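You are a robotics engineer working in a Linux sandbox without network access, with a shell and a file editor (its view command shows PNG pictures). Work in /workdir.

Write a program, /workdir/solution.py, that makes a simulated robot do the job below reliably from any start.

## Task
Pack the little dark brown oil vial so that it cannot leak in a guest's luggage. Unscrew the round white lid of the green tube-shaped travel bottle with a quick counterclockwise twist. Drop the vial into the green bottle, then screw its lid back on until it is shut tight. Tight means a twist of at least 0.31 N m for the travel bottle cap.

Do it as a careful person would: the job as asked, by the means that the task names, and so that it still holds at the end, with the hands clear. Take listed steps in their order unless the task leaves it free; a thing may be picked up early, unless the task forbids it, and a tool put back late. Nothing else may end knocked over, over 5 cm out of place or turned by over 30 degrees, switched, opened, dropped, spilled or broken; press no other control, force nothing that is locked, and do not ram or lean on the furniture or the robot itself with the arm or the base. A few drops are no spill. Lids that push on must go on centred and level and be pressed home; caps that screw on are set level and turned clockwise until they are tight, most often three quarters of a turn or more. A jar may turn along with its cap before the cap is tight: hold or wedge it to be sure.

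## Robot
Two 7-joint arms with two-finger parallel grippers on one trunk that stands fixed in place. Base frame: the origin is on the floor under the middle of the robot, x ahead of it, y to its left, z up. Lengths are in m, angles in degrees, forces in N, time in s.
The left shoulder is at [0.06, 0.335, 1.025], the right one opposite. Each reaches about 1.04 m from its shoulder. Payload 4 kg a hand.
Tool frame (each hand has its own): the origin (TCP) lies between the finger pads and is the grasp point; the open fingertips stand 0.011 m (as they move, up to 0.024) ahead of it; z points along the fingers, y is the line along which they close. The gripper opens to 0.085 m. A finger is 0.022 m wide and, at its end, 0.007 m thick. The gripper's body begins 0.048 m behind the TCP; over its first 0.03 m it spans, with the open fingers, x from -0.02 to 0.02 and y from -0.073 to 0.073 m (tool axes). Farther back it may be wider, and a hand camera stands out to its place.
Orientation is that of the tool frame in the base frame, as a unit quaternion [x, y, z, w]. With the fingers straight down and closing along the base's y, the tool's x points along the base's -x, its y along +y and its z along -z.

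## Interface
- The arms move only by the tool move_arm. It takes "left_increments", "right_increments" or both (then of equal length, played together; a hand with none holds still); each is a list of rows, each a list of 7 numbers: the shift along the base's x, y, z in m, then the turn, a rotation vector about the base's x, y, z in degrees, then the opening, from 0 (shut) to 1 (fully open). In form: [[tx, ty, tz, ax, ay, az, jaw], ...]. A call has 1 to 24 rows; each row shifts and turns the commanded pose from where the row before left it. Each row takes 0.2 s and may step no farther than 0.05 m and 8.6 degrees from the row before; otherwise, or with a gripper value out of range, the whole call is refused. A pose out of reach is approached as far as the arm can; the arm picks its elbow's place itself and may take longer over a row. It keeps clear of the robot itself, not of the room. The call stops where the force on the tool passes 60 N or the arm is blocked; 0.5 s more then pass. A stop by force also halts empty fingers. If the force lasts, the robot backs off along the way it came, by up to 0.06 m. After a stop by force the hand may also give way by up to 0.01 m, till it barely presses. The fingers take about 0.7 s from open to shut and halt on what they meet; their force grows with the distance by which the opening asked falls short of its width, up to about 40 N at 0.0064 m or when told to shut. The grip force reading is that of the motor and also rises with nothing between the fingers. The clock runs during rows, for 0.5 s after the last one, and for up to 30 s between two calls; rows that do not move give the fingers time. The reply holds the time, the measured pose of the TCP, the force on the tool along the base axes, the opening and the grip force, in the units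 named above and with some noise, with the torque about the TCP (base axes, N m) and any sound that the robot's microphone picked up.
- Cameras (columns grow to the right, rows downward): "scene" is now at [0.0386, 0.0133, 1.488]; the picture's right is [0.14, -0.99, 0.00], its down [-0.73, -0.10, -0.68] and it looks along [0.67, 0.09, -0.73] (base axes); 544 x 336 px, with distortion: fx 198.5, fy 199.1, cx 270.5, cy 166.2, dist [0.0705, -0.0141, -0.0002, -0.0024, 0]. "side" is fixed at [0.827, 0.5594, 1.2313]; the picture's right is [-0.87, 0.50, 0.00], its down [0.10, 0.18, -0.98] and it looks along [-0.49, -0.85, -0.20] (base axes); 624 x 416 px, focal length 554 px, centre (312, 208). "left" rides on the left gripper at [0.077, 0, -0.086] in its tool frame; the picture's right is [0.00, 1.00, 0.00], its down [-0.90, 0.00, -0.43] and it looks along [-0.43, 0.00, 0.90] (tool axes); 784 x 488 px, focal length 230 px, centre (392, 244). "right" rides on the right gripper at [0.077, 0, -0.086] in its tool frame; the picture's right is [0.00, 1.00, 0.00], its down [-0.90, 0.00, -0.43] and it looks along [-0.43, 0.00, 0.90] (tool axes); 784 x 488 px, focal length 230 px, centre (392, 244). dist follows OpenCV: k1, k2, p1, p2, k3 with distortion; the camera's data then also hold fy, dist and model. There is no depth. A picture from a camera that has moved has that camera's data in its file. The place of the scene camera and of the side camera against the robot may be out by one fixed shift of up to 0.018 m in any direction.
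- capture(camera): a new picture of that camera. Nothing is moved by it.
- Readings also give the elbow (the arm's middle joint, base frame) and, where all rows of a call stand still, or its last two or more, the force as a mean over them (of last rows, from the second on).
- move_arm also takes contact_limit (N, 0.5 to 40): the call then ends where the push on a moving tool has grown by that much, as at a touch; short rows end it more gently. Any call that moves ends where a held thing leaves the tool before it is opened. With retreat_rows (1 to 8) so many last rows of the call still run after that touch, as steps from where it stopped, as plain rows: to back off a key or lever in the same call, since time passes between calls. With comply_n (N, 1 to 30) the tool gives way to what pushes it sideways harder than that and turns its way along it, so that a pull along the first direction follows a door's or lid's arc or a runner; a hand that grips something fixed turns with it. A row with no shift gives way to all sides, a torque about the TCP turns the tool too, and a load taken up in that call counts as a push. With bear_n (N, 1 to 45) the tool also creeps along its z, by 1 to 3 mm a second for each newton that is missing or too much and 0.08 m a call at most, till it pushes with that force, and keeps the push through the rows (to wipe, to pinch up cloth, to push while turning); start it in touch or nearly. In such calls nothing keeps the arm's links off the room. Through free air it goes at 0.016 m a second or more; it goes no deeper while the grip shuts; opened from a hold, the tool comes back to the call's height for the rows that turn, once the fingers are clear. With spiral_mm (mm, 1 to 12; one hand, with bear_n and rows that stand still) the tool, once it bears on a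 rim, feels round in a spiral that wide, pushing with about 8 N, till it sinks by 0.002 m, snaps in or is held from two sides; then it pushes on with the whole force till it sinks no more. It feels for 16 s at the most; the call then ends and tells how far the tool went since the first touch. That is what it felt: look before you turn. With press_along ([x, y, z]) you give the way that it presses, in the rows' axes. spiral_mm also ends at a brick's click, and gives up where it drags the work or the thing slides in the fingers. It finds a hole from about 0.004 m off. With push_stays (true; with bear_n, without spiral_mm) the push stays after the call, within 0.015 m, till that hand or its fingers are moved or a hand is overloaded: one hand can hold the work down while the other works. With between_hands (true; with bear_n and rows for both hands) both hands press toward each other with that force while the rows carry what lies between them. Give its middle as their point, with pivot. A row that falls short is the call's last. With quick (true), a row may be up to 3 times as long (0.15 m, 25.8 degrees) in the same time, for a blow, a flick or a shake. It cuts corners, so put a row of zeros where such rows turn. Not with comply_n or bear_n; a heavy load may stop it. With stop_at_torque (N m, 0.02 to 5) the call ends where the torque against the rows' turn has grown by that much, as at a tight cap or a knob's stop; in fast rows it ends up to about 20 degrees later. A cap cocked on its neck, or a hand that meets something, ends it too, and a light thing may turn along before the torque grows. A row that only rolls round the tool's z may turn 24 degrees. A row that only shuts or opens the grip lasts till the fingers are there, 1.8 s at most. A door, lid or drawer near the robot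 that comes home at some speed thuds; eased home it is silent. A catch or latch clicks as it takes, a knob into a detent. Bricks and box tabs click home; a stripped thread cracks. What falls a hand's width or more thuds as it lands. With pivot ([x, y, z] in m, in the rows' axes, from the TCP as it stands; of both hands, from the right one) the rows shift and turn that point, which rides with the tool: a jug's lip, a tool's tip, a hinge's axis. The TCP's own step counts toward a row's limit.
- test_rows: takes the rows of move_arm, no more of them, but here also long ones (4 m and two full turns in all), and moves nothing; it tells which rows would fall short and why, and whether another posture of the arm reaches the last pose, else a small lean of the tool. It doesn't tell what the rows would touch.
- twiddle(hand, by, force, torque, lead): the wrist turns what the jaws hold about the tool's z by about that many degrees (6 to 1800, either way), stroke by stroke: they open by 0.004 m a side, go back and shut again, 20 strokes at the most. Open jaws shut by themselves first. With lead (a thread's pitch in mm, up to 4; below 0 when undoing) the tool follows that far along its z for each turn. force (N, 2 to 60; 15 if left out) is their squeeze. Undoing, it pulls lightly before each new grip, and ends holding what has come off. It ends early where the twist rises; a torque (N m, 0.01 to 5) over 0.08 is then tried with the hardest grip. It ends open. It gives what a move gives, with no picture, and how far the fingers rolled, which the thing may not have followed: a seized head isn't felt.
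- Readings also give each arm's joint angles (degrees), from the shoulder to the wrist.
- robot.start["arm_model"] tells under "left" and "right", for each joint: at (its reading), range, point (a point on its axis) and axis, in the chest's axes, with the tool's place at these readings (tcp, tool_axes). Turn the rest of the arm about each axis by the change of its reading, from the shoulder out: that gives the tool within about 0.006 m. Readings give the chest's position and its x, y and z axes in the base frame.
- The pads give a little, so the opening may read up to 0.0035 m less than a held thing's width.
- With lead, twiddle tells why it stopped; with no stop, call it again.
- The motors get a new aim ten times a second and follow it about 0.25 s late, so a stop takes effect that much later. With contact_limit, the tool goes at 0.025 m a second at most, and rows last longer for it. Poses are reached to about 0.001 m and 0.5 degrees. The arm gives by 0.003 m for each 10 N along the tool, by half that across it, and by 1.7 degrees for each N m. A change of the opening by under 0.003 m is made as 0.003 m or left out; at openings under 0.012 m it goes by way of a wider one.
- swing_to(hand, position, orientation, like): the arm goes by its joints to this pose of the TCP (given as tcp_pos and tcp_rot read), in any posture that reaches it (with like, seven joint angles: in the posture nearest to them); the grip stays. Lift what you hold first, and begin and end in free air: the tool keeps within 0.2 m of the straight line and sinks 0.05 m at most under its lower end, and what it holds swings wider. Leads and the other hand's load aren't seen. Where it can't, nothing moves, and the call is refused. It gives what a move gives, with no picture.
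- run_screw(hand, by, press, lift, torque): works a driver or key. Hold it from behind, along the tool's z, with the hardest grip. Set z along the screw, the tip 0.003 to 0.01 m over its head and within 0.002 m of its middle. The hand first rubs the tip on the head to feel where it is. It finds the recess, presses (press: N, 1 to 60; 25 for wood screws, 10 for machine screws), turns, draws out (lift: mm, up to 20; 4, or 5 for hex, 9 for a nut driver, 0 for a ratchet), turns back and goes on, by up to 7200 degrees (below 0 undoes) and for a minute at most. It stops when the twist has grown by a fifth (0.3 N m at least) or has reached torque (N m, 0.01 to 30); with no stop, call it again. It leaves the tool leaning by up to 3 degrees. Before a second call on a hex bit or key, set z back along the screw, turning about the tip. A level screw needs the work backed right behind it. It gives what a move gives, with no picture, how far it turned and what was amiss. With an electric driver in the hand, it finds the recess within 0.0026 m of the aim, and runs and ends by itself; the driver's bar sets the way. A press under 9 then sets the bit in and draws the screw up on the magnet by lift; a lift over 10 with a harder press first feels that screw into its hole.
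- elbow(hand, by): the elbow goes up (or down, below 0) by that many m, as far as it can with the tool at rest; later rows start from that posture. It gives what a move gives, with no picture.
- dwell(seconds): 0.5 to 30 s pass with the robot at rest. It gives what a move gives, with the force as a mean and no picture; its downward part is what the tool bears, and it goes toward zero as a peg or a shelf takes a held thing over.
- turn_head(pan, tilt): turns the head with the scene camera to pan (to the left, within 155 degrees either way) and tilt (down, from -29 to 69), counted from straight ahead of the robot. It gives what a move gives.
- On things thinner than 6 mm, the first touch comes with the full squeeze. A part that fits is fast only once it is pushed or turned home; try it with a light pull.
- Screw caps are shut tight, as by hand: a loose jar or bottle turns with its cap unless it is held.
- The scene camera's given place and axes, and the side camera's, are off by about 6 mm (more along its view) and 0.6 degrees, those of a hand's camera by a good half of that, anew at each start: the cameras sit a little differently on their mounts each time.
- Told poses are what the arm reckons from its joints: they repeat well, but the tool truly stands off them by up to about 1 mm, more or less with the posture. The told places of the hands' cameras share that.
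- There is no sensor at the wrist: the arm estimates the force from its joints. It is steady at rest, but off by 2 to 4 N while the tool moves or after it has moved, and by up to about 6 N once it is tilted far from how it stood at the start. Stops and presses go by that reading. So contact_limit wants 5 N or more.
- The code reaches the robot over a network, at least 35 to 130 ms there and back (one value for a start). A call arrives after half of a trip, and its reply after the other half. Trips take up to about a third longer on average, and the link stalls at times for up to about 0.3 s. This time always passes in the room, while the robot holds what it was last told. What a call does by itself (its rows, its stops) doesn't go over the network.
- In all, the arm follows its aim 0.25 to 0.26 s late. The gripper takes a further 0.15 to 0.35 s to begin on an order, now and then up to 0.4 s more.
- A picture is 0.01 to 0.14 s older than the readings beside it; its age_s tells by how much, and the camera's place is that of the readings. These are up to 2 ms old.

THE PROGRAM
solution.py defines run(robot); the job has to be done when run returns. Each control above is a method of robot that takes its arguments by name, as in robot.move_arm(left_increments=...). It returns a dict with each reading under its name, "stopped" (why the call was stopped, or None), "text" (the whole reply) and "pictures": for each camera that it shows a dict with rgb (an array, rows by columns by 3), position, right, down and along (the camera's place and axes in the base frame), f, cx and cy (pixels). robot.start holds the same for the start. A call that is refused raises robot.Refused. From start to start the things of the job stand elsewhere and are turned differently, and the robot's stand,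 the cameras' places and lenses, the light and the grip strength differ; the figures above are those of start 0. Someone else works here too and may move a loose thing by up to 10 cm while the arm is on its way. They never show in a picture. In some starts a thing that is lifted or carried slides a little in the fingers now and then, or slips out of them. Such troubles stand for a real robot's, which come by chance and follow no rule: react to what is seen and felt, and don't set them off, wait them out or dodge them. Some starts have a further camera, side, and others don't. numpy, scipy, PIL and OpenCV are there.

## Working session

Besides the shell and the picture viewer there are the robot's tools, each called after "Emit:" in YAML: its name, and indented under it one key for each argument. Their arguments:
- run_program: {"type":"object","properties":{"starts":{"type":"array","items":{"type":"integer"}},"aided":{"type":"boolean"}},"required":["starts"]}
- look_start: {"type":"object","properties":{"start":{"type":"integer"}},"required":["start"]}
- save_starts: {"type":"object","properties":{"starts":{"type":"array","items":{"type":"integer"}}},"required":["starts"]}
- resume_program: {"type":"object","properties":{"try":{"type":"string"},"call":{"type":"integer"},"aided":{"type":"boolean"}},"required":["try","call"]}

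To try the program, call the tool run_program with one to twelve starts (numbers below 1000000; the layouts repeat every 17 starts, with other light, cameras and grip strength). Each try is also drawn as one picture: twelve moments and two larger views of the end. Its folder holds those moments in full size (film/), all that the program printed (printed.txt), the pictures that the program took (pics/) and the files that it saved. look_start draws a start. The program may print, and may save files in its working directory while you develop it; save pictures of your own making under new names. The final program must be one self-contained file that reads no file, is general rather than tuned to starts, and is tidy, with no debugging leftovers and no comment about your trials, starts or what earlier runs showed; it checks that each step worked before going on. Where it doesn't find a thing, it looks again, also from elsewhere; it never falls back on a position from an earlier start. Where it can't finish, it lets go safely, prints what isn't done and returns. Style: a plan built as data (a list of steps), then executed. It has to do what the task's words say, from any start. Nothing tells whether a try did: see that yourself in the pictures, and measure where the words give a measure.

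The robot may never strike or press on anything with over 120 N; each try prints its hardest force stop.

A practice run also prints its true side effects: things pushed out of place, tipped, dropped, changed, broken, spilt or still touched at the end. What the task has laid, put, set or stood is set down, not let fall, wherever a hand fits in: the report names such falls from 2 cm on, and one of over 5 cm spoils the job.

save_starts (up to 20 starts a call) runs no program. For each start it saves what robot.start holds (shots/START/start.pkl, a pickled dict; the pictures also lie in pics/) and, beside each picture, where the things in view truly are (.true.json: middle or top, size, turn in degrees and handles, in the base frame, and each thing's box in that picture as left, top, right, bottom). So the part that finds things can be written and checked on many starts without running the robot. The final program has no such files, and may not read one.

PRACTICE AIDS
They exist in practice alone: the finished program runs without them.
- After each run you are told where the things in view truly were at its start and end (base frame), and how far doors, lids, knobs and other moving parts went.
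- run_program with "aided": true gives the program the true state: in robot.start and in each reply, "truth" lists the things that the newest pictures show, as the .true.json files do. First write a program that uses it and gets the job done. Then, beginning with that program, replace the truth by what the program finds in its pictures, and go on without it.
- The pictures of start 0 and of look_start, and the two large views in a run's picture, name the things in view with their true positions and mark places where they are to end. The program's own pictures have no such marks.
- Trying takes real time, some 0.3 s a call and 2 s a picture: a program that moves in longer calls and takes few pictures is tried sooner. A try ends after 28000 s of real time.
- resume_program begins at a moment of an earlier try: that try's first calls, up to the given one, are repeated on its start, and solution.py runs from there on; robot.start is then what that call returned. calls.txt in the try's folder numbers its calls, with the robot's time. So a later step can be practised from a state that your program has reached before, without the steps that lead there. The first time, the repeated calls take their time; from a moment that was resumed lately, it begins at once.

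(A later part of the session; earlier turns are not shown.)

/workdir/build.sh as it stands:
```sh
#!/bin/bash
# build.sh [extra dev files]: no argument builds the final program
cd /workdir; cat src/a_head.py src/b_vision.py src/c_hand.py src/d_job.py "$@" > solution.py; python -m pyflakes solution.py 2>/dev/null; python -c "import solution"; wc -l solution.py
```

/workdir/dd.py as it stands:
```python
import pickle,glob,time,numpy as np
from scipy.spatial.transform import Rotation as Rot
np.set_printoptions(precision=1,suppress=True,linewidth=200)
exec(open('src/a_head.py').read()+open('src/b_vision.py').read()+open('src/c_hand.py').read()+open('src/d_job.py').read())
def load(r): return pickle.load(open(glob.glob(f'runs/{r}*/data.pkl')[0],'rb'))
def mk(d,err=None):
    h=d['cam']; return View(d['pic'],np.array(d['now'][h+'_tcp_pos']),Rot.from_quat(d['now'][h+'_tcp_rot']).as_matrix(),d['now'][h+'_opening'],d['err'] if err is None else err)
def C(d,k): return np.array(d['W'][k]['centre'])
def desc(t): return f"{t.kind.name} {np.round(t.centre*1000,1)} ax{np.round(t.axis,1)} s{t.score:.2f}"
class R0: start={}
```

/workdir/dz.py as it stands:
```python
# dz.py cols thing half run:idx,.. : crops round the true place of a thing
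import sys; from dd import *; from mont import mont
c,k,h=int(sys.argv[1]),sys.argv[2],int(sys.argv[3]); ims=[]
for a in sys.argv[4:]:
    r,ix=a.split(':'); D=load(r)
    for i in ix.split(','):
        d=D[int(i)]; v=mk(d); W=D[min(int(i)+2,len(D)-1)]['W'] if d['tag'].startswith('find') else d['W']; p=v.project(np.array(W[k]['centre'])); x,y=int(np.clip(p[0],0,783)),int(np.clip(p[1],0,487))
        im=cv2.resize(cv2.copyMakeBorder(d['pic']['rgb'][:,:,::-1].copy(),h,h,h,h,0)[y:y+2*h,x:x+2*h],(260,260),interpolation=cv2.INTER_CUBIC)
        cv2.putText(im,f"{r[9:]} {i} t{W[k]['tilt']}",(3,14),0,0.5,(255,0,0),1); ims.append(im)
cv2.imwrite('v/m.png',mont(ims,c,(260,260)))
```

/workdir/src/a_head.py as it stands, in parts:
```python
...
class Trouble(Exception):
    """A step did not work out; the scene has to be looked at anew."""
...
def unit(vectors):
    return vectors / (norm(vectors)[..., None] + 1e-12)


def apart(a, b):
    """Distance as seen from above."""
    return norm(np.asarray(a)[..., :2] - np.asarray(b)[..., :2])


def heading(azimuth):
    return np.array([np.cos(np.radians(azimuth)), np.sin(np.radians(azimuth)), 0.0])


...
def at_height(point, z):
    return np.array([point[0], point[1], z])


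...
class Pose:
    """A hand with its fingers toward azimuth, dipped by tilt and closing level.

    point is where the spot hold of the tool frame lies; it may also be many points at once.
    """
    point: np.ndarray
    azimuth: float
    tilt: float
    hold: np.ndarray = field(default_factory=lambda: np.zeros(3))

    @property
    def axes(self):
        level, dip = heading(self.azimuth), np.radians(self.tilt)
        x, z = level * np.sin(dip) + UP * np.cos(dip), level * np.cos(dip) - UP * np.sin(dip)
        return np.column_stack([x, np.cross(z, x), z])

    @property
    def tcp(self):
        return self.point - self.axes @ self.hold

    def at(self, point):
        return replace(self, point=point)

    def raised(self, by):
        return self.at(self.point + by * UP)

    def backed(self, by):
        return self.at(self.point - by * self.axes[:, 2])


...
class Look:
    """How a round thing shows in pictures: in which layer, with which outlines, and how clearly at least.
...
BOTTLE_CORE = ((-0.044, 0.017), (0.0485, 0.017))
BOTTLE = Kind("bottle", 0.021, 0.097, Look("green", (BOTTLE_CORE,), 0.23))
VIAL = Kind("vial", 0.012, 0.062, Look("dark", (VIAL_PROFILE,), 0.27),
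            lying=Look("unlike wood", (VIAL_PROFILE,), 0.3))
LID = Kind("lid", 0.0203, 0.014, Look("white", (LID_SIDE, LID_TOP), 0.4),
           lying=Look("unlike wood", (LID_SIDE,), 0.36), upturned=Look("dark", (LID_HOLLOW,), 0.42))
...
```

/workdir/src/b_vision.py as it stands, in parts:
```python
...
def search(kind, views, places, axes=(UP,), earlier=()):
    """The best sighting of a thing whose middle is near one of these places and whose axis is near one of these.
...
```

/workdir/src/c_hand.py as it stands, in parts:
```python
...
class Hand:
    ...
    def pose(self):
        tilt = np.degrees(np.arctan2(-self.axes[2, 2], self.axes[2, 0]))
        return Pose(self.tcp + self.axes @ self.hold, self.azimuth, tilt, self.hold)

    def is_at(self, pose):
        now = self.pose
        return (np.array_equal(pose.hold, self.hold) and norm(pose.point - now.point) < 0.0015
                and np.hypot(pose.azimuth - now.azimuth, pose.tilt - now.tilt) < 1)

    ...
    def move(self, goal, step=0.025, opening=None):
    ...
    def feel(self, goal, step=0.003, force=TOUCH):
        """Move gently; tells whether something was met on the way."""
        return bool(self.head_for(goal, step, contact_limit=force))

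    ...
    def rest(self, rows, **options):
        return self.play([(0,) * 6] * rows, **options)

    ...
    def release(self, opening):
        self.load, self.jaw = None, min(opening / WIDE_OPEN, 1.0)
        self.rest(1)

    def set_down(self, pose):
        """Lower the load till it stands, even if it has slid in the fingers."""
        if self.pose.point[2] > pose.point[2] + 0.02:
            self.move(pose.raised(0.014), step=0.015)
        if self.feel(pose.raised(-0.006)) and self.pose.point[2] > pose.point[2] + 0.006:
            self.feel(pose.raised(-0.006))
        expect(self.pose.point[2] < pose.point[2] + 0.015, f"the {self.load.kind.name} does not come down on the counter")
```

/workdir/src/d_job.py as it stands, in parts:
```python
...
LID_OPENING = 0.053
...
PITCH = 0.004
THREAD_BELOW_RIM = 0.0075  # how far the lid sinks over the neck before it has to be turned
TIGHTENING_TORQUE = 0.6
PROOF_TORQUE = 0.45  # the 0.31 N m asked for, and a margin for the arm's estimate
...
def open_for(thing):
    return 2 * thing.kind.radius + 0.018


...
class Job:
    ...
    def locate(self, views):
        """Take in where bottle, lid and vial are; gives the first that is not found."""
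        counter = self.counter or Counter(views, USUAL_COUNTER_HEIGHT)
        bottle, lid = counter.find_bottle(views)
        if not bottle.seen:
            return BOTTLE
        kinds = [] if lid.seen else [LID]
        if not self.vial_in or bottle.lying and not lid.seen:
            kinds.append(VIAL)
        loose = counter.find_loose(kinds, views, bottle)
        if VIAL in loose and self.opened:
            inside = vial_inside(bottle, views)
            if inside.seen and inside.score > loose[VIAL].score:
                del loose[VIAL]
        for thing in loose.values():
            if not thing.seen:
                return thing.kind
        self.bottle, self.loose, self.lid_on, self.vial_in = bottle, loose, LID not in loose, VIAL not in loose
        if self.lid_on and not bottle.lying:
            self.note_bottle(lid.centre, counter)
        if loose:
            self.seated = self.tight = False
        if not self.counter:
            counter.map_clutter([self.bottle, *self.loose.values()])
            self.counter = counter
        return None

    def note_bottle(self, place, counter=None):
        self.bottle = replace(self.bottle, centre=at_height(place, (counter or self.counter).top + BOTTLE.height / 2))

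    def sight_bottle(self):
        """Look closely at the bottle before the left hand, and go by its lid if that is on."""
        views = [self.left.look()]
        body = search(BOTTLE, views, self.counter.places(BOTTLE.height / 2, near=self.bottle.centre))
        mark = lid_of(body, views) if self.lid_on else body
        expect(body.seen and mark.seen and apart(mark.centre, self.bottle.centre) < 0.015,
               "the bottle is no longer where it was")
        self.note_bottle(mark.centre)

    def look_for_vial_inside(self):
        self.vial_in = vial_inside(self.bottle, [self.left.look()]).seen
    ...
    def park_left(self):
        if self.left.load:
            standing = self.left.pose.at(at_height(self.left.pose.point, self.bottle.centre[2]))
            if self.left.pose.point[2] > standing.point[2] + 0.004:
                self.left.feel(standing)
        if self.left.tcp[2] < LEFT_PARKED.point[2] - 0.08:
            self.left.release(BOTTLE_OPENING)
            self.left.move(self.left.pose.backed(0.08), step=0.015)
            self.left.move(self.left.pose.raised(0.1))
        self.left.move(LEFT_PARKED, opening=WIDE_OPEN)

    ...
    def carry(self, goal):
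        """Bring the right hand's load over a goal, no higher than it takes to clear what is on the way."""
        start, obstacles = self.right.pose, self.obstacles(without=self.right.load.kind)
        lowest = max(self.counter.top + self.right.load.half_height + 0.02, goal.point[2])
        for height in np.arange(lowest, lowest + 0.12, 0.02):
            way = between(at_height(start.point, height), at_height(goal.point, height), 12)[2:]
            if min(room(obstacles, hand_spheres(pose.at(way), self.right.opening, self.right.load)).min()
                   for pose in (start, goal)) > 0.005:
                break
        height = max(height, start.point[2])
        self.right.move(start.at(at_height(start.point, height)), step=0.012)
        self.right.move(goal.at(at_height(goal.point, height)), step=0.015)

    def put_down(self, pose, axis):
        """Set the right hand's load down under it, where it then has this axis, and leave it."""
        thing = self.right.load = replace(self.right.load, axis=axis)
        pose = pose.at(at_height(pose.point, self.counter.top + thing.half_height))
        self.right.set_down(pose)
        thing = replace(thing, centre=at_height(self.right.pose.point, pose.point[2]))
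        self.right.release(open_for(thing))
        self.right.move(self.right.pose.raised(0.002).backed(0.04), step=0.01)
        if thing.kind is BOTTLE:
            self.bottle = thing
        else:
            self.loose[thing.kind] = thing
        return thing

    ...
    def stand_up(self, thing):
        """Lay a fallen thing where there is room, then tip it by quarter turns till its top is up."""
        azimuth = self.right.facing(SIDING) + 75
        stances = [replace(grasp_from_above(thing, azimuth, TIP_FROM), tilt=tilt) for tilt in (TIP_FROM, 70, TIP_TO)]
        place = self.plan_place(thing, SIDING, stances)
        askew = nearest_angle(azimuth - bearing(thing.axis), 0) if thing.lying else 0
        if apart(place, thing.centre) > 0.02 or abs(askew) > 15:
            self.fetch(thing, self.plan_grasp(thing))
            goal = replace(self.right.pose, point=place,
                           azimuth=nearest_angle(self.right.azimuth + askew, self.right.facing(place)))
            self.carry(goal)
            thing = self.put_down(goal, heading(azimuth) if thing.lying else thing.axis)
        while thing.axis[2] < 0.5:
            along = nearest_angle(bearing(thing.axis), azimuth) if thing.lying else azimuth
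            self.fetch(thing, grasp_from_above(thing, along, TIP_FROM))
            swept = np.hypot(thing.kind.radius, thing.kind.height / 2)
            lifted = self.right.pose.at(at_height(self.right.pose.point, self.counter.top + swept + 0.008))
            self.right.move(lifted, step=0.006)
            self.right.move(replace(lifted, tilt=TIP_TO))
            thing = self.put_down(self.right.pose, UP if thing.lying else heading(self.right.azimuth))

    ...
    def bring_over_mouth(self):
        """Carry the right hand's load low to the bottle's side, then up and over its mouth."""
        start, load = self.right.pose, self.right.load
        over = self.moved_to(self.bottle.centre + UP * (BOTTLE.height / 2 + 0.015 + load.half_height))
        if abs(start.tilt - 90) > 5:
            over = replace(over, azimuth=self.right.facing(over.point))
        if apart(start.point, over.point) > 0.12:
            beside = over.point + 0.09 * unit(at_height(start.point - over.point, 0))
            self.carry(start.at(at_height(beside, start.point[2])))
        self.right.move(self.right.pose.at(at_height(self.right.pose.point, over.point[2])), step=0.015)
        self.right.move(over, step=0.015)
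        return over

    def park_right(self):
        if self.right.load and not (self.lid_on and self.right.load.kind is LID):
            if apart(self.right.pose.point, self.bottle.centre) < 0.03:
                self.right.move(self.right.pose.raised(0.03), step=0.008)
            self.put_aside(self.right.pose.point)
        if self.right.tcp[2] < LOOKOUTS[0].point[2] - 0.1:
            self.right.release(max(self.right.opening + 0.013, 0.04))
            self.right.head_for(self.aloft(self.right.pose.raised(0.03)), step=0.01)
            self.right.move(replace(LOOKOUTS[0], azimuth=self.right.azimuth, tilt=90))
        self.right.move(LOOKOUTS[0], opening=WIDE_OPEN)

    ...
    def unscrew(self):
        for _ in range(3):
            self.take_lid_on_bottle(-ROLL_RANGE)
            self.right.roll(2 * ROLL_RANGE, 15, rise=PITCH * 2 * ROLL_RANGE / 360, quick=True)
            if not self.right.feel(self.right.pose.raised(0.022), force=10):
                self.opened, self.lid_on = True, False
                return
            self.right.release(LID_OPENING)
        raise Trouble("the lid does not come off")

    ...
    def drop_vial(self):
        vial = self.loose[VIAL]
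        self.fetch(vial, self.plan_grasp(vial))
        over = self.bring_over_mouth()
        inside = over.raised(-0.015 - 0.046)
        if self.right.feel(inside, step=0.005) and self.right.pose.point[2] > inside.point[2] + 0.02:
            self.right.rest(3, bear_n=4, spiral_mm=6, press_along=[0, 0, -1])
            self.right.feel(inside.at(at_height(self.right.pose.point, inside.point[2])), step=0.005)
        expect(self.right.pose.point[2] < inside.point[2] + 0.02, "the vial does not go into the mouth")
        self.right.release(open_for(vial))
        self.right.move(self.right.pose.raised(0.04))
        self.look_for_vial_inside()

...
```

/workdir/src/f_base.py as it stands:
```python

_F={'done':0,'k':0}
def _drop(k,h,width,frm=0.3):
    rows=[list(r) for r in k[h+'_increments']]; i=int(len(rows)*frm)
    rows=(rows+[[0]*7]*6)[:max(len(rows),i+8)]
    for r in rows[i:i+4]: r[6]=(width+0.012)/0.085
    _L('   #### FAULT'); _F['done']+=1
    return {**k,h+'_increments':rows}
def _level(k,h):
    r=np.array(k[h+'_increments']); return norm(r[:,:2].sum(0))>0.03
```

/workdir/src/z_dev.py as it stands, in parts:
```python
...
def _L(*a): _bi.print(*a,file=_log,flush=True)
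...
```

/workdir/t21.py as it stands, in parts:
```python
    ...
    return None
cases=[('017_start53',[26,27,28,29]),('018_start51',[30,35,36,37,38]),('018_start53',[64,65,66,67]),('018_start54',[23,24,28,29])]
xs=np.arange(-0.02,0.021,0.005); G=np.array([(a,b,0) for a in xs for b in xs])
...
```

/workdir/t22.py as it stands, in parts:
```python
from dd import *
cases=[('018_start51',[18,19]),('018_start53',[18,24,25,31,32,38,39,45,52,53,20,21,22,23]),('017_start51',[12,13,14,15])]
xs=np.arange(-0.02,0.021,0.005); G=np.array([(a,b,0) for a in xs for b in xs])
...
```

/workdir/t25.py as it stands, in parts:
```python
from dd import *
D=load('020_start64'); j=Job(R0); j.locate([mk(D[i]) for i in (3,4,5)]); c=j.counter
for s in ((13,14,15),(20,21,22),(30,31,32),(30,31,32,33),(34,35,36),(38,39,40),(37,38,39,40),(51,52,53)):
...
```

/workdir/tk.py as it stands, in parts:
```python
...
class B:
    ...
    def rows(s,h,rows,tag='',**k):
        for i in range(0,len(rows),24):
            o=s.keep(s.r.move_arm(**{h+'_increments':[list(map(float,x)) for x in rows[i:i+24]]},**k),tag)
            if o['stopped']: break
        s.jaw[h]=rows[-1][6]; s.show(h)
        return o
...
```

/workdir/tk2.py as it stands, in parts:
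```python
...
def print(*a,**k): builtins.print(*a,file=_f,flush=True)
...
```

View /workdir/v/m.png

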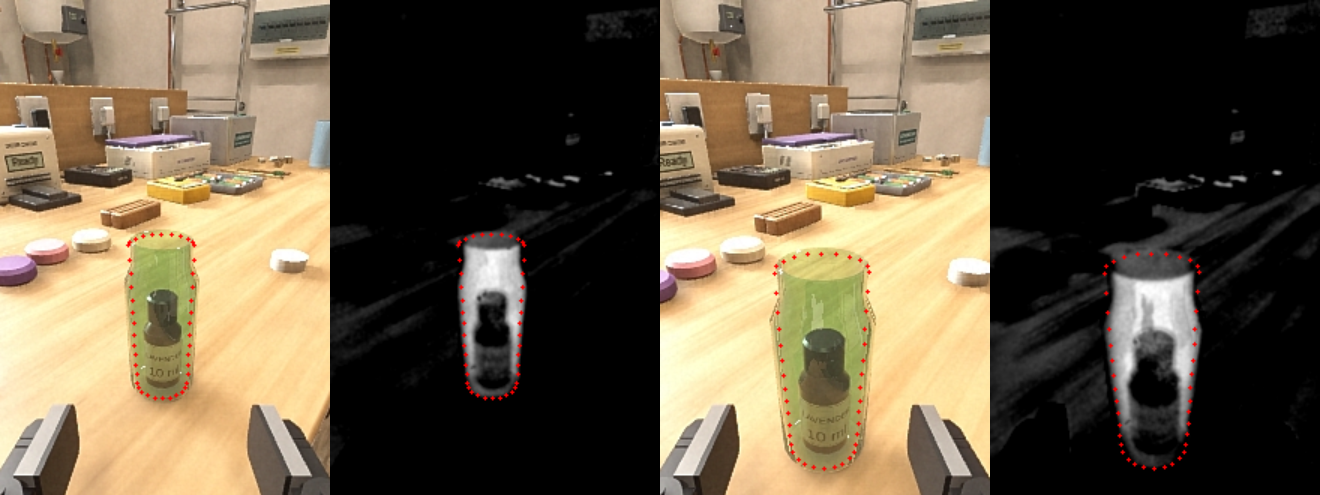

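```bash
cd /workdir && grep -h -B1 "spiral_mm" runs/0{09,1?,20}_*/log.txt | grep -v "^--" | sed -E 's/ j7 \S+//; s/Tz \S+//' | cut -c1-250 | tail -40; grep -l "spiral" runs/*/printed.txt | head
```

```text
  67 t119 r n9 j0.00 {'contact_limit': 7} [599.0, -49.1, 982.4] F [-2.2, -0.4, 2.7]  w 40.0 stopped in row 8 (right hand): the force on the tool changed by as much as was asked; the comma
  68 t125 r n3 j0.00 {'bear_n': 8, 'spiral_mm': 4, 'press_along': [0, 0, -1]} [600.3, -47.8, 974.3] F [-1.9, -1.6, 1.2]  w 40.0 stopped in row 3 (right hand): it sank and bears again, or is held from two sides; the commande
  68 t120 r n9 j0.00 {'contact_limit': 7} [549.2, 6.1, 983.0] F [1.1, 0.1, 0.9]  w 40.0 stopped in row 8 (right hand): the force on the tool changed by as much as was asked; the comma
  69 t125 r n3 j0.00 {'bear_n': 8, 'spiral_mm': 4, 'press_along': [0, 0, -1]} [548.4, 8.0, 975.3] F [1.0, -0.4, 1.5]  w 40.0 stopped in row 3 (right hand): it sank and bears again, or is held from two sides; the commande
  67 t119 r n9 j0.00 {'contact_limit': 7} [601.4, -51.4, 983.6] F [0.4, 0.8, 1.0]  w 40.3 stopped in row 8 (right hand): the force on the tool changed by as much as was asked; the comma
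  68 t124 r n3 j0.00 {'bear_n': 8, 'spiral_mm': 4, 'press_along': [0, 0, -1]} [600.0, -50.0, 975.7] F [-1.1, -1.2, -0.7]  w 40.3 stopped in row 3 (right hand): it sank and bears again, or is held from two sides; the commande
  68 t115 r n9 j0.00 {'contact_limit': 7} [589.3, -33.0, 982.9] F [-2.0, 3.4, 0.3]  w 40.3 stopped in row 8 (right hand): the force on the tool changed by as much as was asked; the comma
  69 t119 r n3 j0.00 {'bear_n': 8, 'spiral_mm': 4, 'press_along': [0, 0, -1]} [590.3, -32.0, 974.8] F [-2.4, 2.2, 0.8]  w 40.3 stopped in row 3 (right hand): it sank and bears again, or is held from two sides; the commande
  70 t118 r n9 j0.00 {'contact_limit': 7} [602.0, -52.5, 983.9] F [-0.4, 1.1, 1.3]  w 40.9 stopped in row 8 (right hand): the force on the tool changed by as much as was asked; the comma
  71 t123 r n3 j0.00 {'bear_n': 8, 'spiral_mm': 4, 'press_along': [0, 0, -1]} [599.9, -49.6, 975.9] F [0.1, -1.1, 0.7]  w 40.9 stopped in row 3 (right hand): it sank and bears again, or is held from two sides; the commande
  68 t115 r n10 j0.00 {'contact_limit': 7} [620.9, -90.5, 982.5] F [2.1, -0.6, 1.3]  w 39.6 stopped in row 9 (right hand): the force on the tool changed by as much as was asked; the comma
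  69 t121 r n3 j0.00 {'bear_n': 8, 'spiral_mm': 4, 'press_along': [0, 0, -1]} [620.1, -88.0, 974.7] F [0.7, -1.4, 0.8]  w 39.6 stopped in row 3 (right hand): it sank and bears again, or is held from two sides; the commande
  68 t118 r n10 j0.00 {'contact_limit': 7} [599.9, -51.1, 982.2] F [1.5, 0.8, -0.4]  w 40.3 stopped in row 9 (right hand): the force on the tool changed by as much as was asked; the comma
  69 t136 r n3 j0.00 {'bear_n': 8, 'spiral_mm': 4, 'press_along': [0, 0, -1]} [600.3, -51.1, 974.2] F [2.3, -2.8, 7.8]  w 40.3 
  69 t118 r n9 j0.00 {'contact_limit': 7} [602.5, -52.4, 982.2] F [-0.1, 0.2, -0.1]  w 40.9 stopped in row 8 (right hand): the force on the tool changed by as much as was asked; the comma
  70 t124 r n3 j0.00 {'bear_n': 8, 'spiral_mm': 4, 'press_along': [0, 0, -1]} [602.5, -49.5, 974.3] F [-1.9, -2.0, 0.0]  w 40.9 stopped in row 3 (right hand): it sank and bears again, or is held from two sides; the commande
  155 t282 r n13 j0.00 {'contact_limit': 7} [616.1, -51.8, 1030.0] F [-0.1, 0.5, 0.3]  w 17.7 stopped in row 6 (right hand): the force on the tool changed by as much as was asked; the comma
  156 t300 r n3 j0.00 {'bear_n': 4, 'spiral_mm': 6, 'press_along': [0, 0, -1]} [610.4, -49.7, 1030.0] F [-0.9, 0.2, 3.9]  w 17.7 
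  196 t368 r n13 j0.00 {'contact_limit': 7} [610.9, -58.3, 1028.4] F [-1.0, -0.2, 0.5]  w 17.7 stopped in row 6 (right hand): the force on the tool changed by as much as was asked; the comma
  197 t385 r n3 j0.00 {'bear_n': 4, 'spiral_mm': 6, 'press_along': [0, 0, -1]} [605.3, -56.8, 1028.2] F [0.6, -0.3, 4.8]  w 17.7 
  254 t496 r n13 j0.00 {'contact_limit': 7} [606.6, -60.7, 1029.0] F [-0.8, -0.5, 1.8]  w 17.7 stopped in row 6 (right hand): the force on the tool changed by as much as was asked; the comma
  255 t514 r n3 j0.00 {'bear_n': 4, 'spiral_mm': 6, 'press_along': [0, 0, -1]} [600.5, -59.2, 1029.1] F [-1.8, 0.5, 5.2]  w 17.7 
  211 t399 r n9 j0.00 {'contact_limit': 7} [603.1, -48.5, 983.4] F [1.0, 0.3, 3.4]  w 40.9 stopped in row 8 (right hand): the force on the tool changed by as much as was asked; the comma
  212 t403 r n3 j0.00 {'bear_n': 8, 'spiral_mm': 4, 'press_along': [0, 0, -1]} [602.0, -50.9, 975.6] F [2.2, 0.6, 3.1]  w 40.9 stopped in row 3 (right hand): it sank and bears again, or is held from two sides; the commande
  274 t619 r n9 j0.00 {'contact_limit': 7} [602.0, -51.6, 982.4] F [-1.6, 1.5, 1.2]  w 40.3 stopped in row 8 (right hand): the force on the tool changed by as much as was asked; the comma
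  275 t622 r n3 j0.00 {'bear_n': 8, 'spiral_mm': 4, 'press_along': [0, 0, -1]} [603.1, -51.5, 974.3] F [-0.7, 1.4, 1.6]  w 40.3 stopped in row 3 (right hand): it sank and bears again, or is held from two sides; the commande
  205 t396 r n9 j0.00 {'contact_limit': 7} [601.7, -49.7, 982.0] F [0.7, 0.6, 2.1]  w 40.3 stopped in row 8 (right hand): the force on the tool changed by as much as was asked; the comma
  206 t414 r n3 j0.00 {'bear_n': 8, 'spiral_mm': 4, 'press_along': [0, 0, -1]} [602.0, -49.1, 974.3] F [0.8, 0.2, 8.5]  w 40.3 
  124 t245 r n13 j0.00 {'contact_limit': 7} [591.2, -32.8, 1030.4] F [0.9, -1.2, 1.2]  w 18.0 stopped in row 6 (right hand): the force on the tool changed by as much as was asked; the comma
  125 t263 r n3 j0.00 {'bear_n': 4, 'spiral_mm': 6, 'press_along': [0, 0, -1]} [587.5, -27.5, 981.5] F [-0.9, -2.3, 2.2]  w 18.0 stopped in row 3 (right hand): it sank and bears again, or is held from two sides; the commande
  219 t436 r n9 j0.00 {'contact_limit': 7} [588.3, -31.0, 983.6] F [-1.7, 0.4, 3.5]  w 40.3 stopped in row 8 (right hand): the force on the tool changed by as much as was asked; the comma
  220 t444 r n3 j0.00 {'bear_n': 8, 'spiral_mm': 4, 'press_along': [0, 0, -1]} [584.6, -26.7, 975.8] F [-2.3, -0.9, 1.1]  w 40.3 stopped in row 3 (right hand): it sank and bears again, or is held from two sides; the commande
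  231 t454 r n9 j0.00 {'contact_limit': 7} [605.6, -59.8, 982.1] F [1.3, 0.4, 2.6]  w 40.9 stopped in row 9 (right hand): the force on the tool changed by as much as was asked; the comma
  232 t471 r n3 j0.00 {'bear_n': 8, 'spiral_mm': 4, 'press_along': [0, 0, -1]} [606.1, -60.3, 982.1] F [0.7, -2.0, 9.6]  w 40.9 
  317 t627 r n9 j0.00 {'contact_limit': 7} [599.8, -53.0, 982.2] F [1.2, 0.6, 2.2]  w 39.6 stopped in row 8 (right hand): the force on the tool changed by as much as was asked; the comma
  318 t633 r n3 j0.00 {'bear_n': 8, 'spiral_mm': 4, 'press_along': [0, 0, -1]} [598.3, -50.8, 974.3] F [1.8, 0.3, 2.4]  w 39.6 stopped in row 3 (right hand): it sank and bears again, or is held from two sides; the commande
  160 t316 r n9 j0.00 {'contact_limit': 7} [602.3, -53.6, 983.4] F [-3.3, -0.9, -1.1]  w 40.5 stopped in row 8 (right hand): the force on the tool changed by as much as was asked; the comma
  161 t321 r n3 j0.00 {'bear_n': 8, 'spiral_mm': 4, 'press_along': [0, 0, -1]} [600.8, -50.6, 975.6] F [-1.5, -0.1, -1.4]  w 40.5 stopped in row 3 (right hand): it sank and bears again, or is held from two sides; the commande
  190 t361 r n9 j0.00 {'contact_limit': 7} [552.9, 27.7, 981.9] F [-1.3, 1.3, 1.0]  w 40.8 stopped in row 8 (right hand): the force on the tool changed by as much as was asked; the comma
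  191 t370 r n3 j0.00 {'bear_n': 8, 'spiral_mm': 4, 'press_along': [0, 0, -1]} [551.2, 30.2, 974.0] F [-2.5, 0.1, 2.3]  w 40.8 stopped in row 3 (right hand): it sank and bears again, or is held from two sides; the commande
```

```bash
cd /workdir && cat > t26.py <<'E'
from dd import *
cases=[('018_start51',[(23,24),(42,43)]),('018_start53',[(57,58),(71,72)]),('018_start54',[(16,17),(33,34),(40,41)]),('020_start61',[(23,24),(43,44)]),('020_start62',[(28,29),(48,49),(67,68)]),('020_start63',[(23,24),(33,34)]),('020_start64',[(23,24),(41,42)])]
xs=np.arange(-0.025,0.026,0.005); G=np.array([(a,b,0) for a in xs for b in xs])
DD={r:load(r) for r,_ in cases}
def K(*shapes): return replace(BOTTLE,upright=Look('green',shapes,0.2))
M={'core':K(BOTTLE_CORE),'bulge':K(((-0.046,0.0185),(0.024,0.0185),(0.034,0.017),(0.0485,0.017))),'outer':K(((-0.0485,0.021),(0.024,0.021),(0.034,0.0172),(0.0485,0.0172))),'neck':K(((0.02,0.0175),(0.034,0.017),(0.0485,0.017)))}
for n,k in M.items():
  for use in ((0,),(1,),(0,1)):
    out=[]
    for r,pairs in cases:
        for p in pairs:
            V=[mk(DD[r][p[u]]) for u in use]; d=DD[r][p[0]]; c=at_height(C(d,'bottle'),0.9087)
            f=search(k,V,c+G); a=unit(at_height(V[0].axes[:,2],0)); out.append(((f.centre-c)@a*1000,f.score))
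    out=np.array(out); print(n,use,np.round(out[:,0]).astype(int),'sd %.1f'%out[:,0].std(),'s %.2f'%out[:,1].min())
E
python t26.py
```

```text
core (0,) [ 4  4  1 -1  0 -1 -1  5  6  0  1  1  1  2 -3 -2] sd 2.4 s 0.54
core (1,) [ 6  7  0 -1  1  0  0  8  6  0 12  0  2  2 -2 -1] sd 3.7 s 0.39
core (0, 1) [ 5  5  0 -1  0  0 -1  7  5  0  2  2  2  2 -2 -1] sd 2.5 s 0.50
bulge (0,) [6 7 5 3 3 2 2 9 9 4 5 4 4 6 1 1] sd 2.4 s 0.57
bulge (1,) [ 5  5  2  2  3  3  1 11 19 11 17 16  4  4  1  1] sd 6.1 s 0.45
bulge (0, 1) [ 5  5  3  2  2  3  2 10  8  3  5  4  4  5  1  1] sd 2.4 s 0.50
outer (0,) [12 12 37 30 33 13 12 46 13 38 13 13 13 13 13 11] sd 11.6 s 0.48
outer (1,) [ 9  9 31 24 25 25 25 20 22 16 17 23 12 12 23 25] sd 6.5 s 0.46
outer (0, 1) [10 10 31 29 12 12 12 24 33 16 27 26 14 13 13 27] sd 8.1 s 0.46
neck (0,) [-21 -21 -24 -26 -22 -23 -24 -19 -18 -23   5   4 -22 -18  -3 -21] sd 9.5 s 0.47
neck (1,) [  8   8 -30 -30   1   1   0 -12 -21  13  16   6   4   3  -2  -1] sd 13.5 s 0.35
neck (0, 1) [  8   8 -27 -29   1   1   0 -20  26 -25  20   4   3   3  -2  -1] sd 15.4 s 0.37
```

```bash
cd /workdir && python - <<'E'
p='src/d_job.py'; s=open(p).read()
s=s.replace('''        self.bottle, self.loose, self.lid_on, self.vial_in = bottle, loose, LID not in loose, VIAL not in loose
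        if self.lid_on and not bottle.lying:
            self.note_bottle(lid.centre, counter)
''','''        known = self.bottle
        self.bottle, self.loose, self.lid_on, self.vial_in = bottle, loose, LID not in loose, VIAL not in loose
        if not bottle.lying and self.lid_on:
            self.note_bottle(lid.centre, counter)
        elif not bottle.lying and known and apart(bottle.centre, known.centre) < 0.01:
            self.note_bottle(known.centre, counter)  # measured at the lid, which shows far better than the open bottle
''')
s=s.replace('''        """Look closely at the bottle before the left hand, and go by its lid if that is on."""''','''        """Make sure that the bottle stands before the left hand, and go by its lid if that is on."""''')
s=s.replace('''               "the bottle is no longer where it was")
        self.note_bottle(mark.centre)
''','''               "the bottle is no longer where it was")
        if self.lid_on:
            self.note_bottle(mark.centre)
''')
old=s[s.index("        over = self.bring_over_mouth()\n        inside ="):s.index("        self.right.release(open_for(vial))")]
s=s.replace(old,'''        self.enter_mouth(self.bring_over_mouth(), depth=0.046, enough=0.026, bear_n=4, spiral_mm=6)
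''')
old=s[s.index("        over = self.bring_over_mouth()\n        on_thread ="):s.index("        self.right.release(LID_OPENING)\n        self.right.move(self.right.pose.raised(0.028)")]
s=s.replace(old,'''        self.enter_mouth(self.bring_over_mouth(), depth=0.0115, enough=0.0045, bear_n=8, spiral_mm=4)
''')
s=s.replace('''THREAD_BELOW_RIM = 0.0075  # how far the lid sinks over the neck before it has to be turned
''','''''')
s=s.replace('''TIGHTENING_TORQUE = 0.6''','''OVER_RIM = 0.015
TIGHTENING_TORQUE = 0.6''')
s=s.replace("(BOTTLE.height / 2 + 0.015 + load.half_height)","(BOTTLE.height / 2 + OVER_RIM + load.half_height)")
s=s.replace('''    def park_right(self):''','''    def enter_mouth(self, over, depth, enough, **feeling):
        """Lower the load past the rim, by depth at the most; where it meets the rim, feel round for the mouth.

        The left fingers centre the bottle between them, so further tries are made along them.
        """
        rim = over.point[2] - OVER_RIM
        for shift in (0.0, -0.007, 0.007):
            self.right.move(over.at(over.point + shift * heading(self.left.azimuth)), step=0.008)
            self.right.feel(self.right.pose.to_height(rim - depth), step=0.004)
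            met = self.right.height
            if met < rim - enough:
                return
            self.right.rest(3, press_along=[0, 0, -1], **feeling)
            if self.right.height < met - 0.004 or self.right.height < rim - enough:
                return
            self.right.move(self.right.pose.to_height(over.point[2]), step=0.008)
        raise Trouble(f"the {self.right.load.kind.name} does not find the bottle's mouth")

    def park_right(self):''')
s=s.replace("self.left.pose.at(at_height(self.left.pose.point, self.bottle.centre[2]))","self.left.pose.to_height(self.bottle.centre[2])")
s=s.replace("if self.left.pose.point[2] > standing.point[2] + 0.004:","if self.left.height > standing.point[2] + 0.004:")
s=s.replace("start.at(at_height(start.point, height))","start.to_height(height)").replace("goal.at(at_height(goal.point, height))","goal.to_height(height)")
s=s.replace("pose = pose.at(at_height(pose.point, self.counter.top + thing.half_height))","pose = pose.to_height(self.counter.top + thing.half_height)")
s=s.replace("self.right.pose.at(at_height(self.right.pose.point, self.counter.top + swept + 0.008))","self.right.pose.to_height(self.counter.top + swept + 0.008)")
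s=s.replace("self.right.pose.at(at_height(self.right.pose.point, over.point[2]))","self.right.pose.to_height(over.point[2])")
open(p,'w').write(s)
p='src/a_head.py'; s=open(p).read()
s=s.replace('''    def backed(self, by):''','''    def to_height(self, z):
        return self.at(at_height(self.point, z))

    def backed(self, by):''')
open(p,'w').write(s)
p='src/c_hand.py'; s=open(p).read()
s=s.replace('''    def is_at(self, pose):''','''    @property
    def height(self):
        return self.pose.point[2]

    def is_at(self, pose):''')
s=s.replace("self.pose.point[2] >","self.height >").replace("self.pose.point[2] <","self.height <")
open(p,'w').write(s)
E
grep -n "pose.point\[2\]" src/*.py
cat > src/f3.py <<'E'
def _hook(r,h,k):
    j=_S.get('job'); st=_S['step']
    if '_v' not in _F: _F['_v']=int(abs(r.start['right_tcp_pos'][0])*1e4)%4
    want='hold the' if _F['_v']<2 else 'put the'
    if h=='left' and j.left.load and _level(k,h) and st.startswith(want) and not _F.get('c'):
        _F['c']=1; _L('   #### FAULT',_F['_v']); rows=k['left_increments']; n=len(rows)//2
        z=j.left.axes[:,2]*(1 if _F['_v']%2 else -1)
        r.move_arm(left_increments=rows[:n]+[[0,0,0.003,*map(float,z*7),0]]*6)
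        r.move_arm(left_increments=[[0]*6+[1.0]]*5)
        r.move_arm(left_increments=[[*map(float,-0.012*j.left.axes[:,2]),0,0,0,1.0]]*6+[[0,0,0.008,*map(float,-z*7),1.0]]*6)
        return {**k,'left_increments':[[0]*7]*5}
    return k
E
./build.sh src/z_dev.py src/f_base.py src/f3.py
```

```text
src/c_hand.py:69:        return self.pose.point[2]
src/c_hand.py:154:        if self.height > pose.point[2] + 0.02:
src/c_hand.py:156:        if self.feel(pose.raised(-0.006)) and self.height > pose.point[2] + 0.006:
src/c_hand.py:158:        expect(self.height < pose.point[2] + 0.015, f"the {self.load.kind.name} does not come down on the counter")
src/d_job.py:318:        thing = replace(thing, centre=at_height(self.right.pose.point, pose.point[2]))
1277 solution.py
```

Emit:
run_program:
  starts: [68,70,73,76]
  aided: true

```text
start 68: the program ran to its end; ended at 222 s after 124 calls; force stops 0; side effects: none; picture: runs/021_start68/film.png
truly, at the start (base frame, m): travel bottle middle [0.667, -0.002, 0.908], turned -36.0 degrees; lavender oil vial middle [0.522, -0.149, 0.891], turned -8.0 degrees; travel bottle cap middle [0.667, -0.002, 0.953], turned -36.0 degrees
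truly, at the end (base frame, m): travel bottle middle [0.667, -0.002, 0.908], turned -47.0 degrees; lavender oil vial middle [0.672, -0.002, 0.895], turned -12.0 degrees; travel bottle cap middle [0.667, -0.002, 0.953], turned -18.0 degrees; alarm test key middle [0.645, 0.387, 0.896], slid to -0.0 (shut 0.0, open 0.003); travel bottle cap middle [0.734, -0.04, 0.953], turned 90.0 degrees; smoke alarm middle [0.66, 0.4, 0.877], turned -100.0 degrees; travel bottle cap middle [0.734, 0.03, 0.953], turned 90.0 degrees; travel bottle middle [0.734, -0.04, 0.908], turned 90.0 degrees; travel bottle middle [0.734, 0.03, 0.908], turned 90.0 degrees; plain soap round middle [0.83, -0.15, 0.869], turned 90.0 degrees
truly, parts that move: alarm test key slides from 0 (shut) to 3 (open) mm: -0 at the start, -0 to -0 on the way, -0 at the end; spare cells drawer slides from 0 (shut) to 304 (open) mm: 0 at the start, 0 to 0 on the way, 0 at the end; shampoo refill pump slides from 0 (shut) to 16 (open) mm: -0 at the start, -0 to -0 on the way, -0 at the end; spare soaps drawer slides from 0 (shut) to 304 (open) mm: 0 at the start, 0 to 0 on the way, 0 at the end
Could not put the bottle back: the bottle slipped out of the left hand.
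Done: the vial is in the bottle and the lid is tight.

start 70: the program ran to its end; ended at 287 s after 140 calls; force stops 0; side effects: travel bottle tipped; travel bottle was pushed out of place; picture: runs/021_start70/film.png
truly, at the start (base frame, m): travel bottle middle [0.669, 0.055, 0.908], turned -156.0 degrees; lavender oil vial middle [0.57, -0.164, 0.891], turned 88.0 degrees; travel bottle cap middle [0.669, 0.055, 0.953], turned -156.0 degrees; alarm test key middle [0.645, 0.386, 0.896], slid to -0.0 (shut 0.0, open 0.003); smoke alarm middle [0.66, 0.4, 0.877], turned -100.0 degrees
truly, at the end (base frame, m): travel bottle middle [0.607, -0.292, 0.881], turned -16.0 degrees; lavender oil vial middle [0.57, -0.164, 0.891], turned 88.0 degrees; alarm test key middle [0.645, 0.386, 0.896], slid to -0.0 (shut 0.0, open 0.003); smoke alarm middle [0.66, 0.4, 0.877], turned -100.0 degrees; travel bottle cap middle [0.619, -0.249, 0.881], turned -16.0 degrees; plain soap round middle [0.83, -0.27, 0.869], turned 90.0 degrees
truly, parts that move: alarm test key slides from 0 (shut) to 3 (open) mm: -0 at the start, -0 to -0 on the way, -0 at the end; spare cells drawer slides from 0 (shut) to 304 (open) mm: 0 at the start, 0 to 0 on the way, 0 at the end; tap parts drawer slides from 0 (shut) to 304 (open) mm: 0 at the start, 0 to 0 on the way, 0 at the end; spare soaps drawer slides from 0 (shut) to 304 (open) mm: 0 at the start, 0 to 0 on the way, 0 at the end; door keys drawer slides from 0 (shut) to 304 (open) mm: 0 at the start, 0 to 0 on the way, 0 at the end; cell test key slides from 0 (shut) to 3 (open) mm: -0 at the start, -0 to -0 on the way, -0 at the end
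Could not hold the bottle: the bottle slipped out of the left hand.
Could not stand up what has fallen: the bottle is no longer where it was.
Could not stand up what has fallen: the bottle is no longer where it was.
Could not stand up what has fallen: the bottle is no longer where it was.
Could not stand up what has fallen: the bottle is no longer where it was.
Could not stand up what has fallen: the bottle is no longer where it was.
Could not stand up what has fallen: the bottle is no longer where it was.
Could not stand up what has fallen: the bottle is no longer where it was.
Could not stand up what has fallen: the bottle is no longer where it was.
Could not stand up what has fallen: the bottle is no longer where it was.
Not done: vial in the bottle, lid screwed back tight, final check.

start 73: the program ran to its end; ended at 242 s after 128 calls; force stops 0; side effects: none; picture: runs/021_start73/film.png
truly, at the start (base frame, m): travel bottle middle [0.78, 0.06, 0.908], turned 9.0 degrees; lavender oil vial middle [0.669, -0.167, 0.891], turned 44.0 degrees
truly, at the end (base frame, m): travel bottle middle [0.781, 0.061, 0.908], turned -5.0 degrees; lavender oil vial middle [0.776, 0.061, 0.895], turned -34.0 degrees; alarm test key middle [0.645, 0.436, 0.896], slid to -0.0 (shut 0.0, open 0.003); smoke alarm middle [0.66, 0.45, 0.877], turned -100.0 degrees; travel bottle cap middle [0.781, 0.061, 0.953], turned 25.0 degrees; plain soap round middle [0.83, -0.1, 0.869], turned 90.0 degrees; plain soap round middle [0.845, -0.16, 0.869], turned 90.0 degrees; plain soap round middle [0.83, -0.22, 0.869], turned 90.0 degrees
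truly, parts that move: alarm test key slides from 0 (shut) to 3 (open) mm: -0 at the start, -0 to -0 on the way, -0 at the end; spare cells drawer slides from 0 (shut) to 304 (open) mm: 0 at the start, 0 to 0 on the way, 0 at the end; spare soaps drawer slides from 0 (shut) to 304 (open) mm: 0 at the start, 0 to 0 on the way, 0 at the end; door keys drawer slides from 0 (shut) to 304 (open) mm: 0 at the start, 0 to 0 on the way, 0 at the end; cell test key slides from 0 (shut) to 3 (open) mm: -0 at the start, -0 to -0 on the way, -0 at the end
Could not put the bottle back: the bottle slipped out of the left hand.
Done: the vial is in the bottle and the lid is tight.

start 76: the program ran to its end; ended at 411 s after 158 calls; force stops 0; side effects: none; picture: runs/021_start76/film.png
truly, at the start (base frame, m): travel bottle middle [0.677, -0.063, 0.908], turned -34.0 degrees; lavender oil vial middle [0.608, -0.249, 0.891], turned -23.0 degrees; travel bottle cap middle [0.677, -0.063, 0.953], turned -34.0 degrees
truly, at the end (base frame, m): travel bottle middle [0.621, -0.332, 0.908], turned 14.0 degrees; lavender oil vial middle [0.608, -0.249, 0.891], turned -23.0 degrees; travel bottle cap middle [0.621, -0.332, 0.953], turned 14.0 degrees; alarm test key middle [0.645, 0.337, 0.896], slid to -0.0 (shut 0.0, open 0.003); smoke alarm middle [0.66, 0.35, 0.877], turned -100.0 degrees; travel bottle cap middle [0.771, -0.09, 0.953], turned 90.0 degrees; plain soap round middle [0.83, -0.32, 0.869], turned 90.0 degrees; travel bottle middle [0.771, -0.09, 0.908], turned 90.0 degrees; plain soap round middle [0.845, -0.26, 0.869], turned 90.0 degrees
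truly, parts that move: alarm test key slides from 0 (shut) to 3 (open) mm: -0 at the start, -0 to -0 on the way, -0 at the end; spare cells drawer slides from 0 (shut) to 304 (open) mm: 0 at the start, 0 to 0 on the way, 0 at the end; shampoo refill pump slides from 0 (shut) to 16 (open) mm: -0 at the start, -0 to -0 on the way, -0 at the end; spare soaps drawer slides from 0 (shut) to 304 (open) mm: 0 at the start, 0 to 0 on the way, 0 at the end; door keys drawer slides from 0 (shut) to 304 (open) mm: 0 at the start, 0 to 0 on the way, 0 at the end; cell test key slides from 0 (shut) to 3 (open) mm: -0 at the start, -0 to -0 on the way, -0 at the end
Could not hold the bottle: the bottle slipped out of the left hand.
Could not hold the bottle: the left hand did not get through.
Could not hold the bottle: the left hand did not get through.
Could not hold the bottle: the left hand did not get through.
Could not hold the bottle: the left hand did not get through.
Could not hold the bottle: the left hand did not get through.
Could not hold the bottle: the left hand did not get through.
Could not hold the bottle: the left hand did not get through.
Could not hold the bottle: the left hand did not get through.
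Could not hold the bottle: the left hand did not get through.
Not done: vial in the bottle, lid screwed back tight, final check.
```

```bash
cd /workdir && python sl.py 021_start70 021_start76 | cut -c1-420 | head -34; grep -m3 -A3 "^== hold" runs/021_start76/log.txt | tail -8 | cut -c1-300; grep -E "plan_place|plan_grasp" runs/021_start7[06]/log.txt | head -8; python dz.py 6 bottle 90 021_start70:8,9,10,11,12,13 021_start76:8,9,10,11,13,14
```

```text
##### 021_start70

== calibrate t 
== find bottle [5] b[668,54].49e-1,-1,0t0 v[571,-164].61e1,0,0t0 
== hold the bo 
   #### FAULT 0 
   !! TROUBLE the bottle slipped out of the left hand 
== find bottle [10] b[548,21][-0.2,1,0].54e3,-13,0t90 v[570,-164].62e0,0,0t0 
== stand up wh az100 t90 [11] b[-0.2,1,0].60e2,-17,0t90 [12] b[-0.1,1,0].56e3,-20,0t90 
   !! TROUBLE the bottle is no longer where it was 
== find bottle [16] b[607,-290][0.3,1,-0].55e0,2,0t90 v[571,-164].62e1,0,0t0 
== stand up wh az74 t90 
   !! TROUBLE the bottle is no longer where it was 
== find bottle [20] b[607,-290][0.3,1,-0].55e0,2,0t90 v[571,-164].62e1,0,0t0 
== stand up wh az74 t90 
   !! TROUBLE the bottle is no longer where it was 
== find bottle [24] b[606,-290][0.3,1,-0].55e-1,2,0t90 v[570,-164].63e0,0,0t0 
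== stand up wh az75 t90 
   !! TROUBLE the bottle is no longer where it was 
== find bottle [28] b[606,-291][0.3,1,-0].55e0,1,0t90 v[571,-164].61e1,0,0t0 
== stand up wh az74 t90 
   !! TROUBLE the bottle is no longer where it was 
== find bottle [32] b[607,-290][0.3,1,-0].55e0,2,0t90 v[570,-164].62e0,0,0t0 
== stand up wh az75 t90 
   !! TROUBLE the bottle is no longer where it was 
== find bottle [36] b[606,-290][0.3,1,-0].55e0,2,0t90 v[570,-164].62e0,0,0t0 
== stand up wh az74 t90 
   !! TROUBLE the bottle is no longer where it was 
== find bottle [40] b[606,-290][0.3,1,-0].55e0,2,0t90 v[571,-164].63e1,0,0t0 
== stand up wh az75 t90 
   !! TROUBLE the bottle is no longer where it was 
== find bottle [44] b[607,-290][0.3,1,-0].55e0,2,0t90 v[571,-164].62e1,0,0t0 
== stand up wh az74 t90 
   !! TROUBLE the bottle is no longer where it was 
 * plan_hold [pic 17] [570.0, -370.0, 908.5] az-10 t12
  61 t159 l n24 j0.73  [438.0, 225.6, 1052.3] F [-0.8, -0.7, -1.1] Tz 0.2 w 61.9 j7 -31.4  left hand out of reach, approached as far as the arm can: row 6 (row 6: joint 4 at its end (1 is at the should
  62 t160 l n3 j0.73  [437.8, 223.3, 1052.0] F [-0.3, -0.7, -1.5] Tz 0.13 w 61.9 j7 -30.1  left hand out of reach, approached as far as the arm can: row 1 (row 1: joint 4 at its end (1 is at the should
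--
== hold the bottle
 * plan_hold [pic 20] [570.0, -370.0, 908.5] az-10 t12
  72 t189 l n24 j0.73  [439.4, 218.1, 1053.4] F [-0.7, -0.2, -2.2] Tz 0.3 w 61.9 j7 -21.6  left hand out of reach, approached as far as the arm can: row 6 (row 6: joint 4 at its end (1 is at the should
  73 t190 l n3 j0.73  [442.4, 210.6, 1054.4] F [-1.2, -0.5, -1.5] Tz 0.23 w 61.9 j7 -20.5  left hand out of reach, approached as far as the arm can: row 1 (row 1: joint 4 at its end (1 is at the should
runs/021_start70/log.txt: * plan_place [pic 10] [600.0, -310.0, 881.0]
runs/021_start70/log.txt: * plan_grasp [pic 10] [548.3, 21.4, 881.0] az100 t90
runs/021_start70/log.txt: * plan_place [pic 16] [600.0, -310.0, 881.0]
runs/021_start70/log.txt: * plan_grasp [pic 16] [606.9, -290.2, 881.0] az74 t90
runs/021_start70/log.txt: * plan_place [pic 20] [600.0, -310.0, 881.0]
runs/021_start70/log.txt: * plan_grasp [pic 20] [606.8, -290.4, 881.0] az74 t90
runs/021_start70/log.txt: * plan_place [pic 24] [600.0, -310.0, 881.0]
runs/021_start70/log.txt: * plan_grasp [pic 24] [606.3, -290.2, 881.0] az75 t90
```

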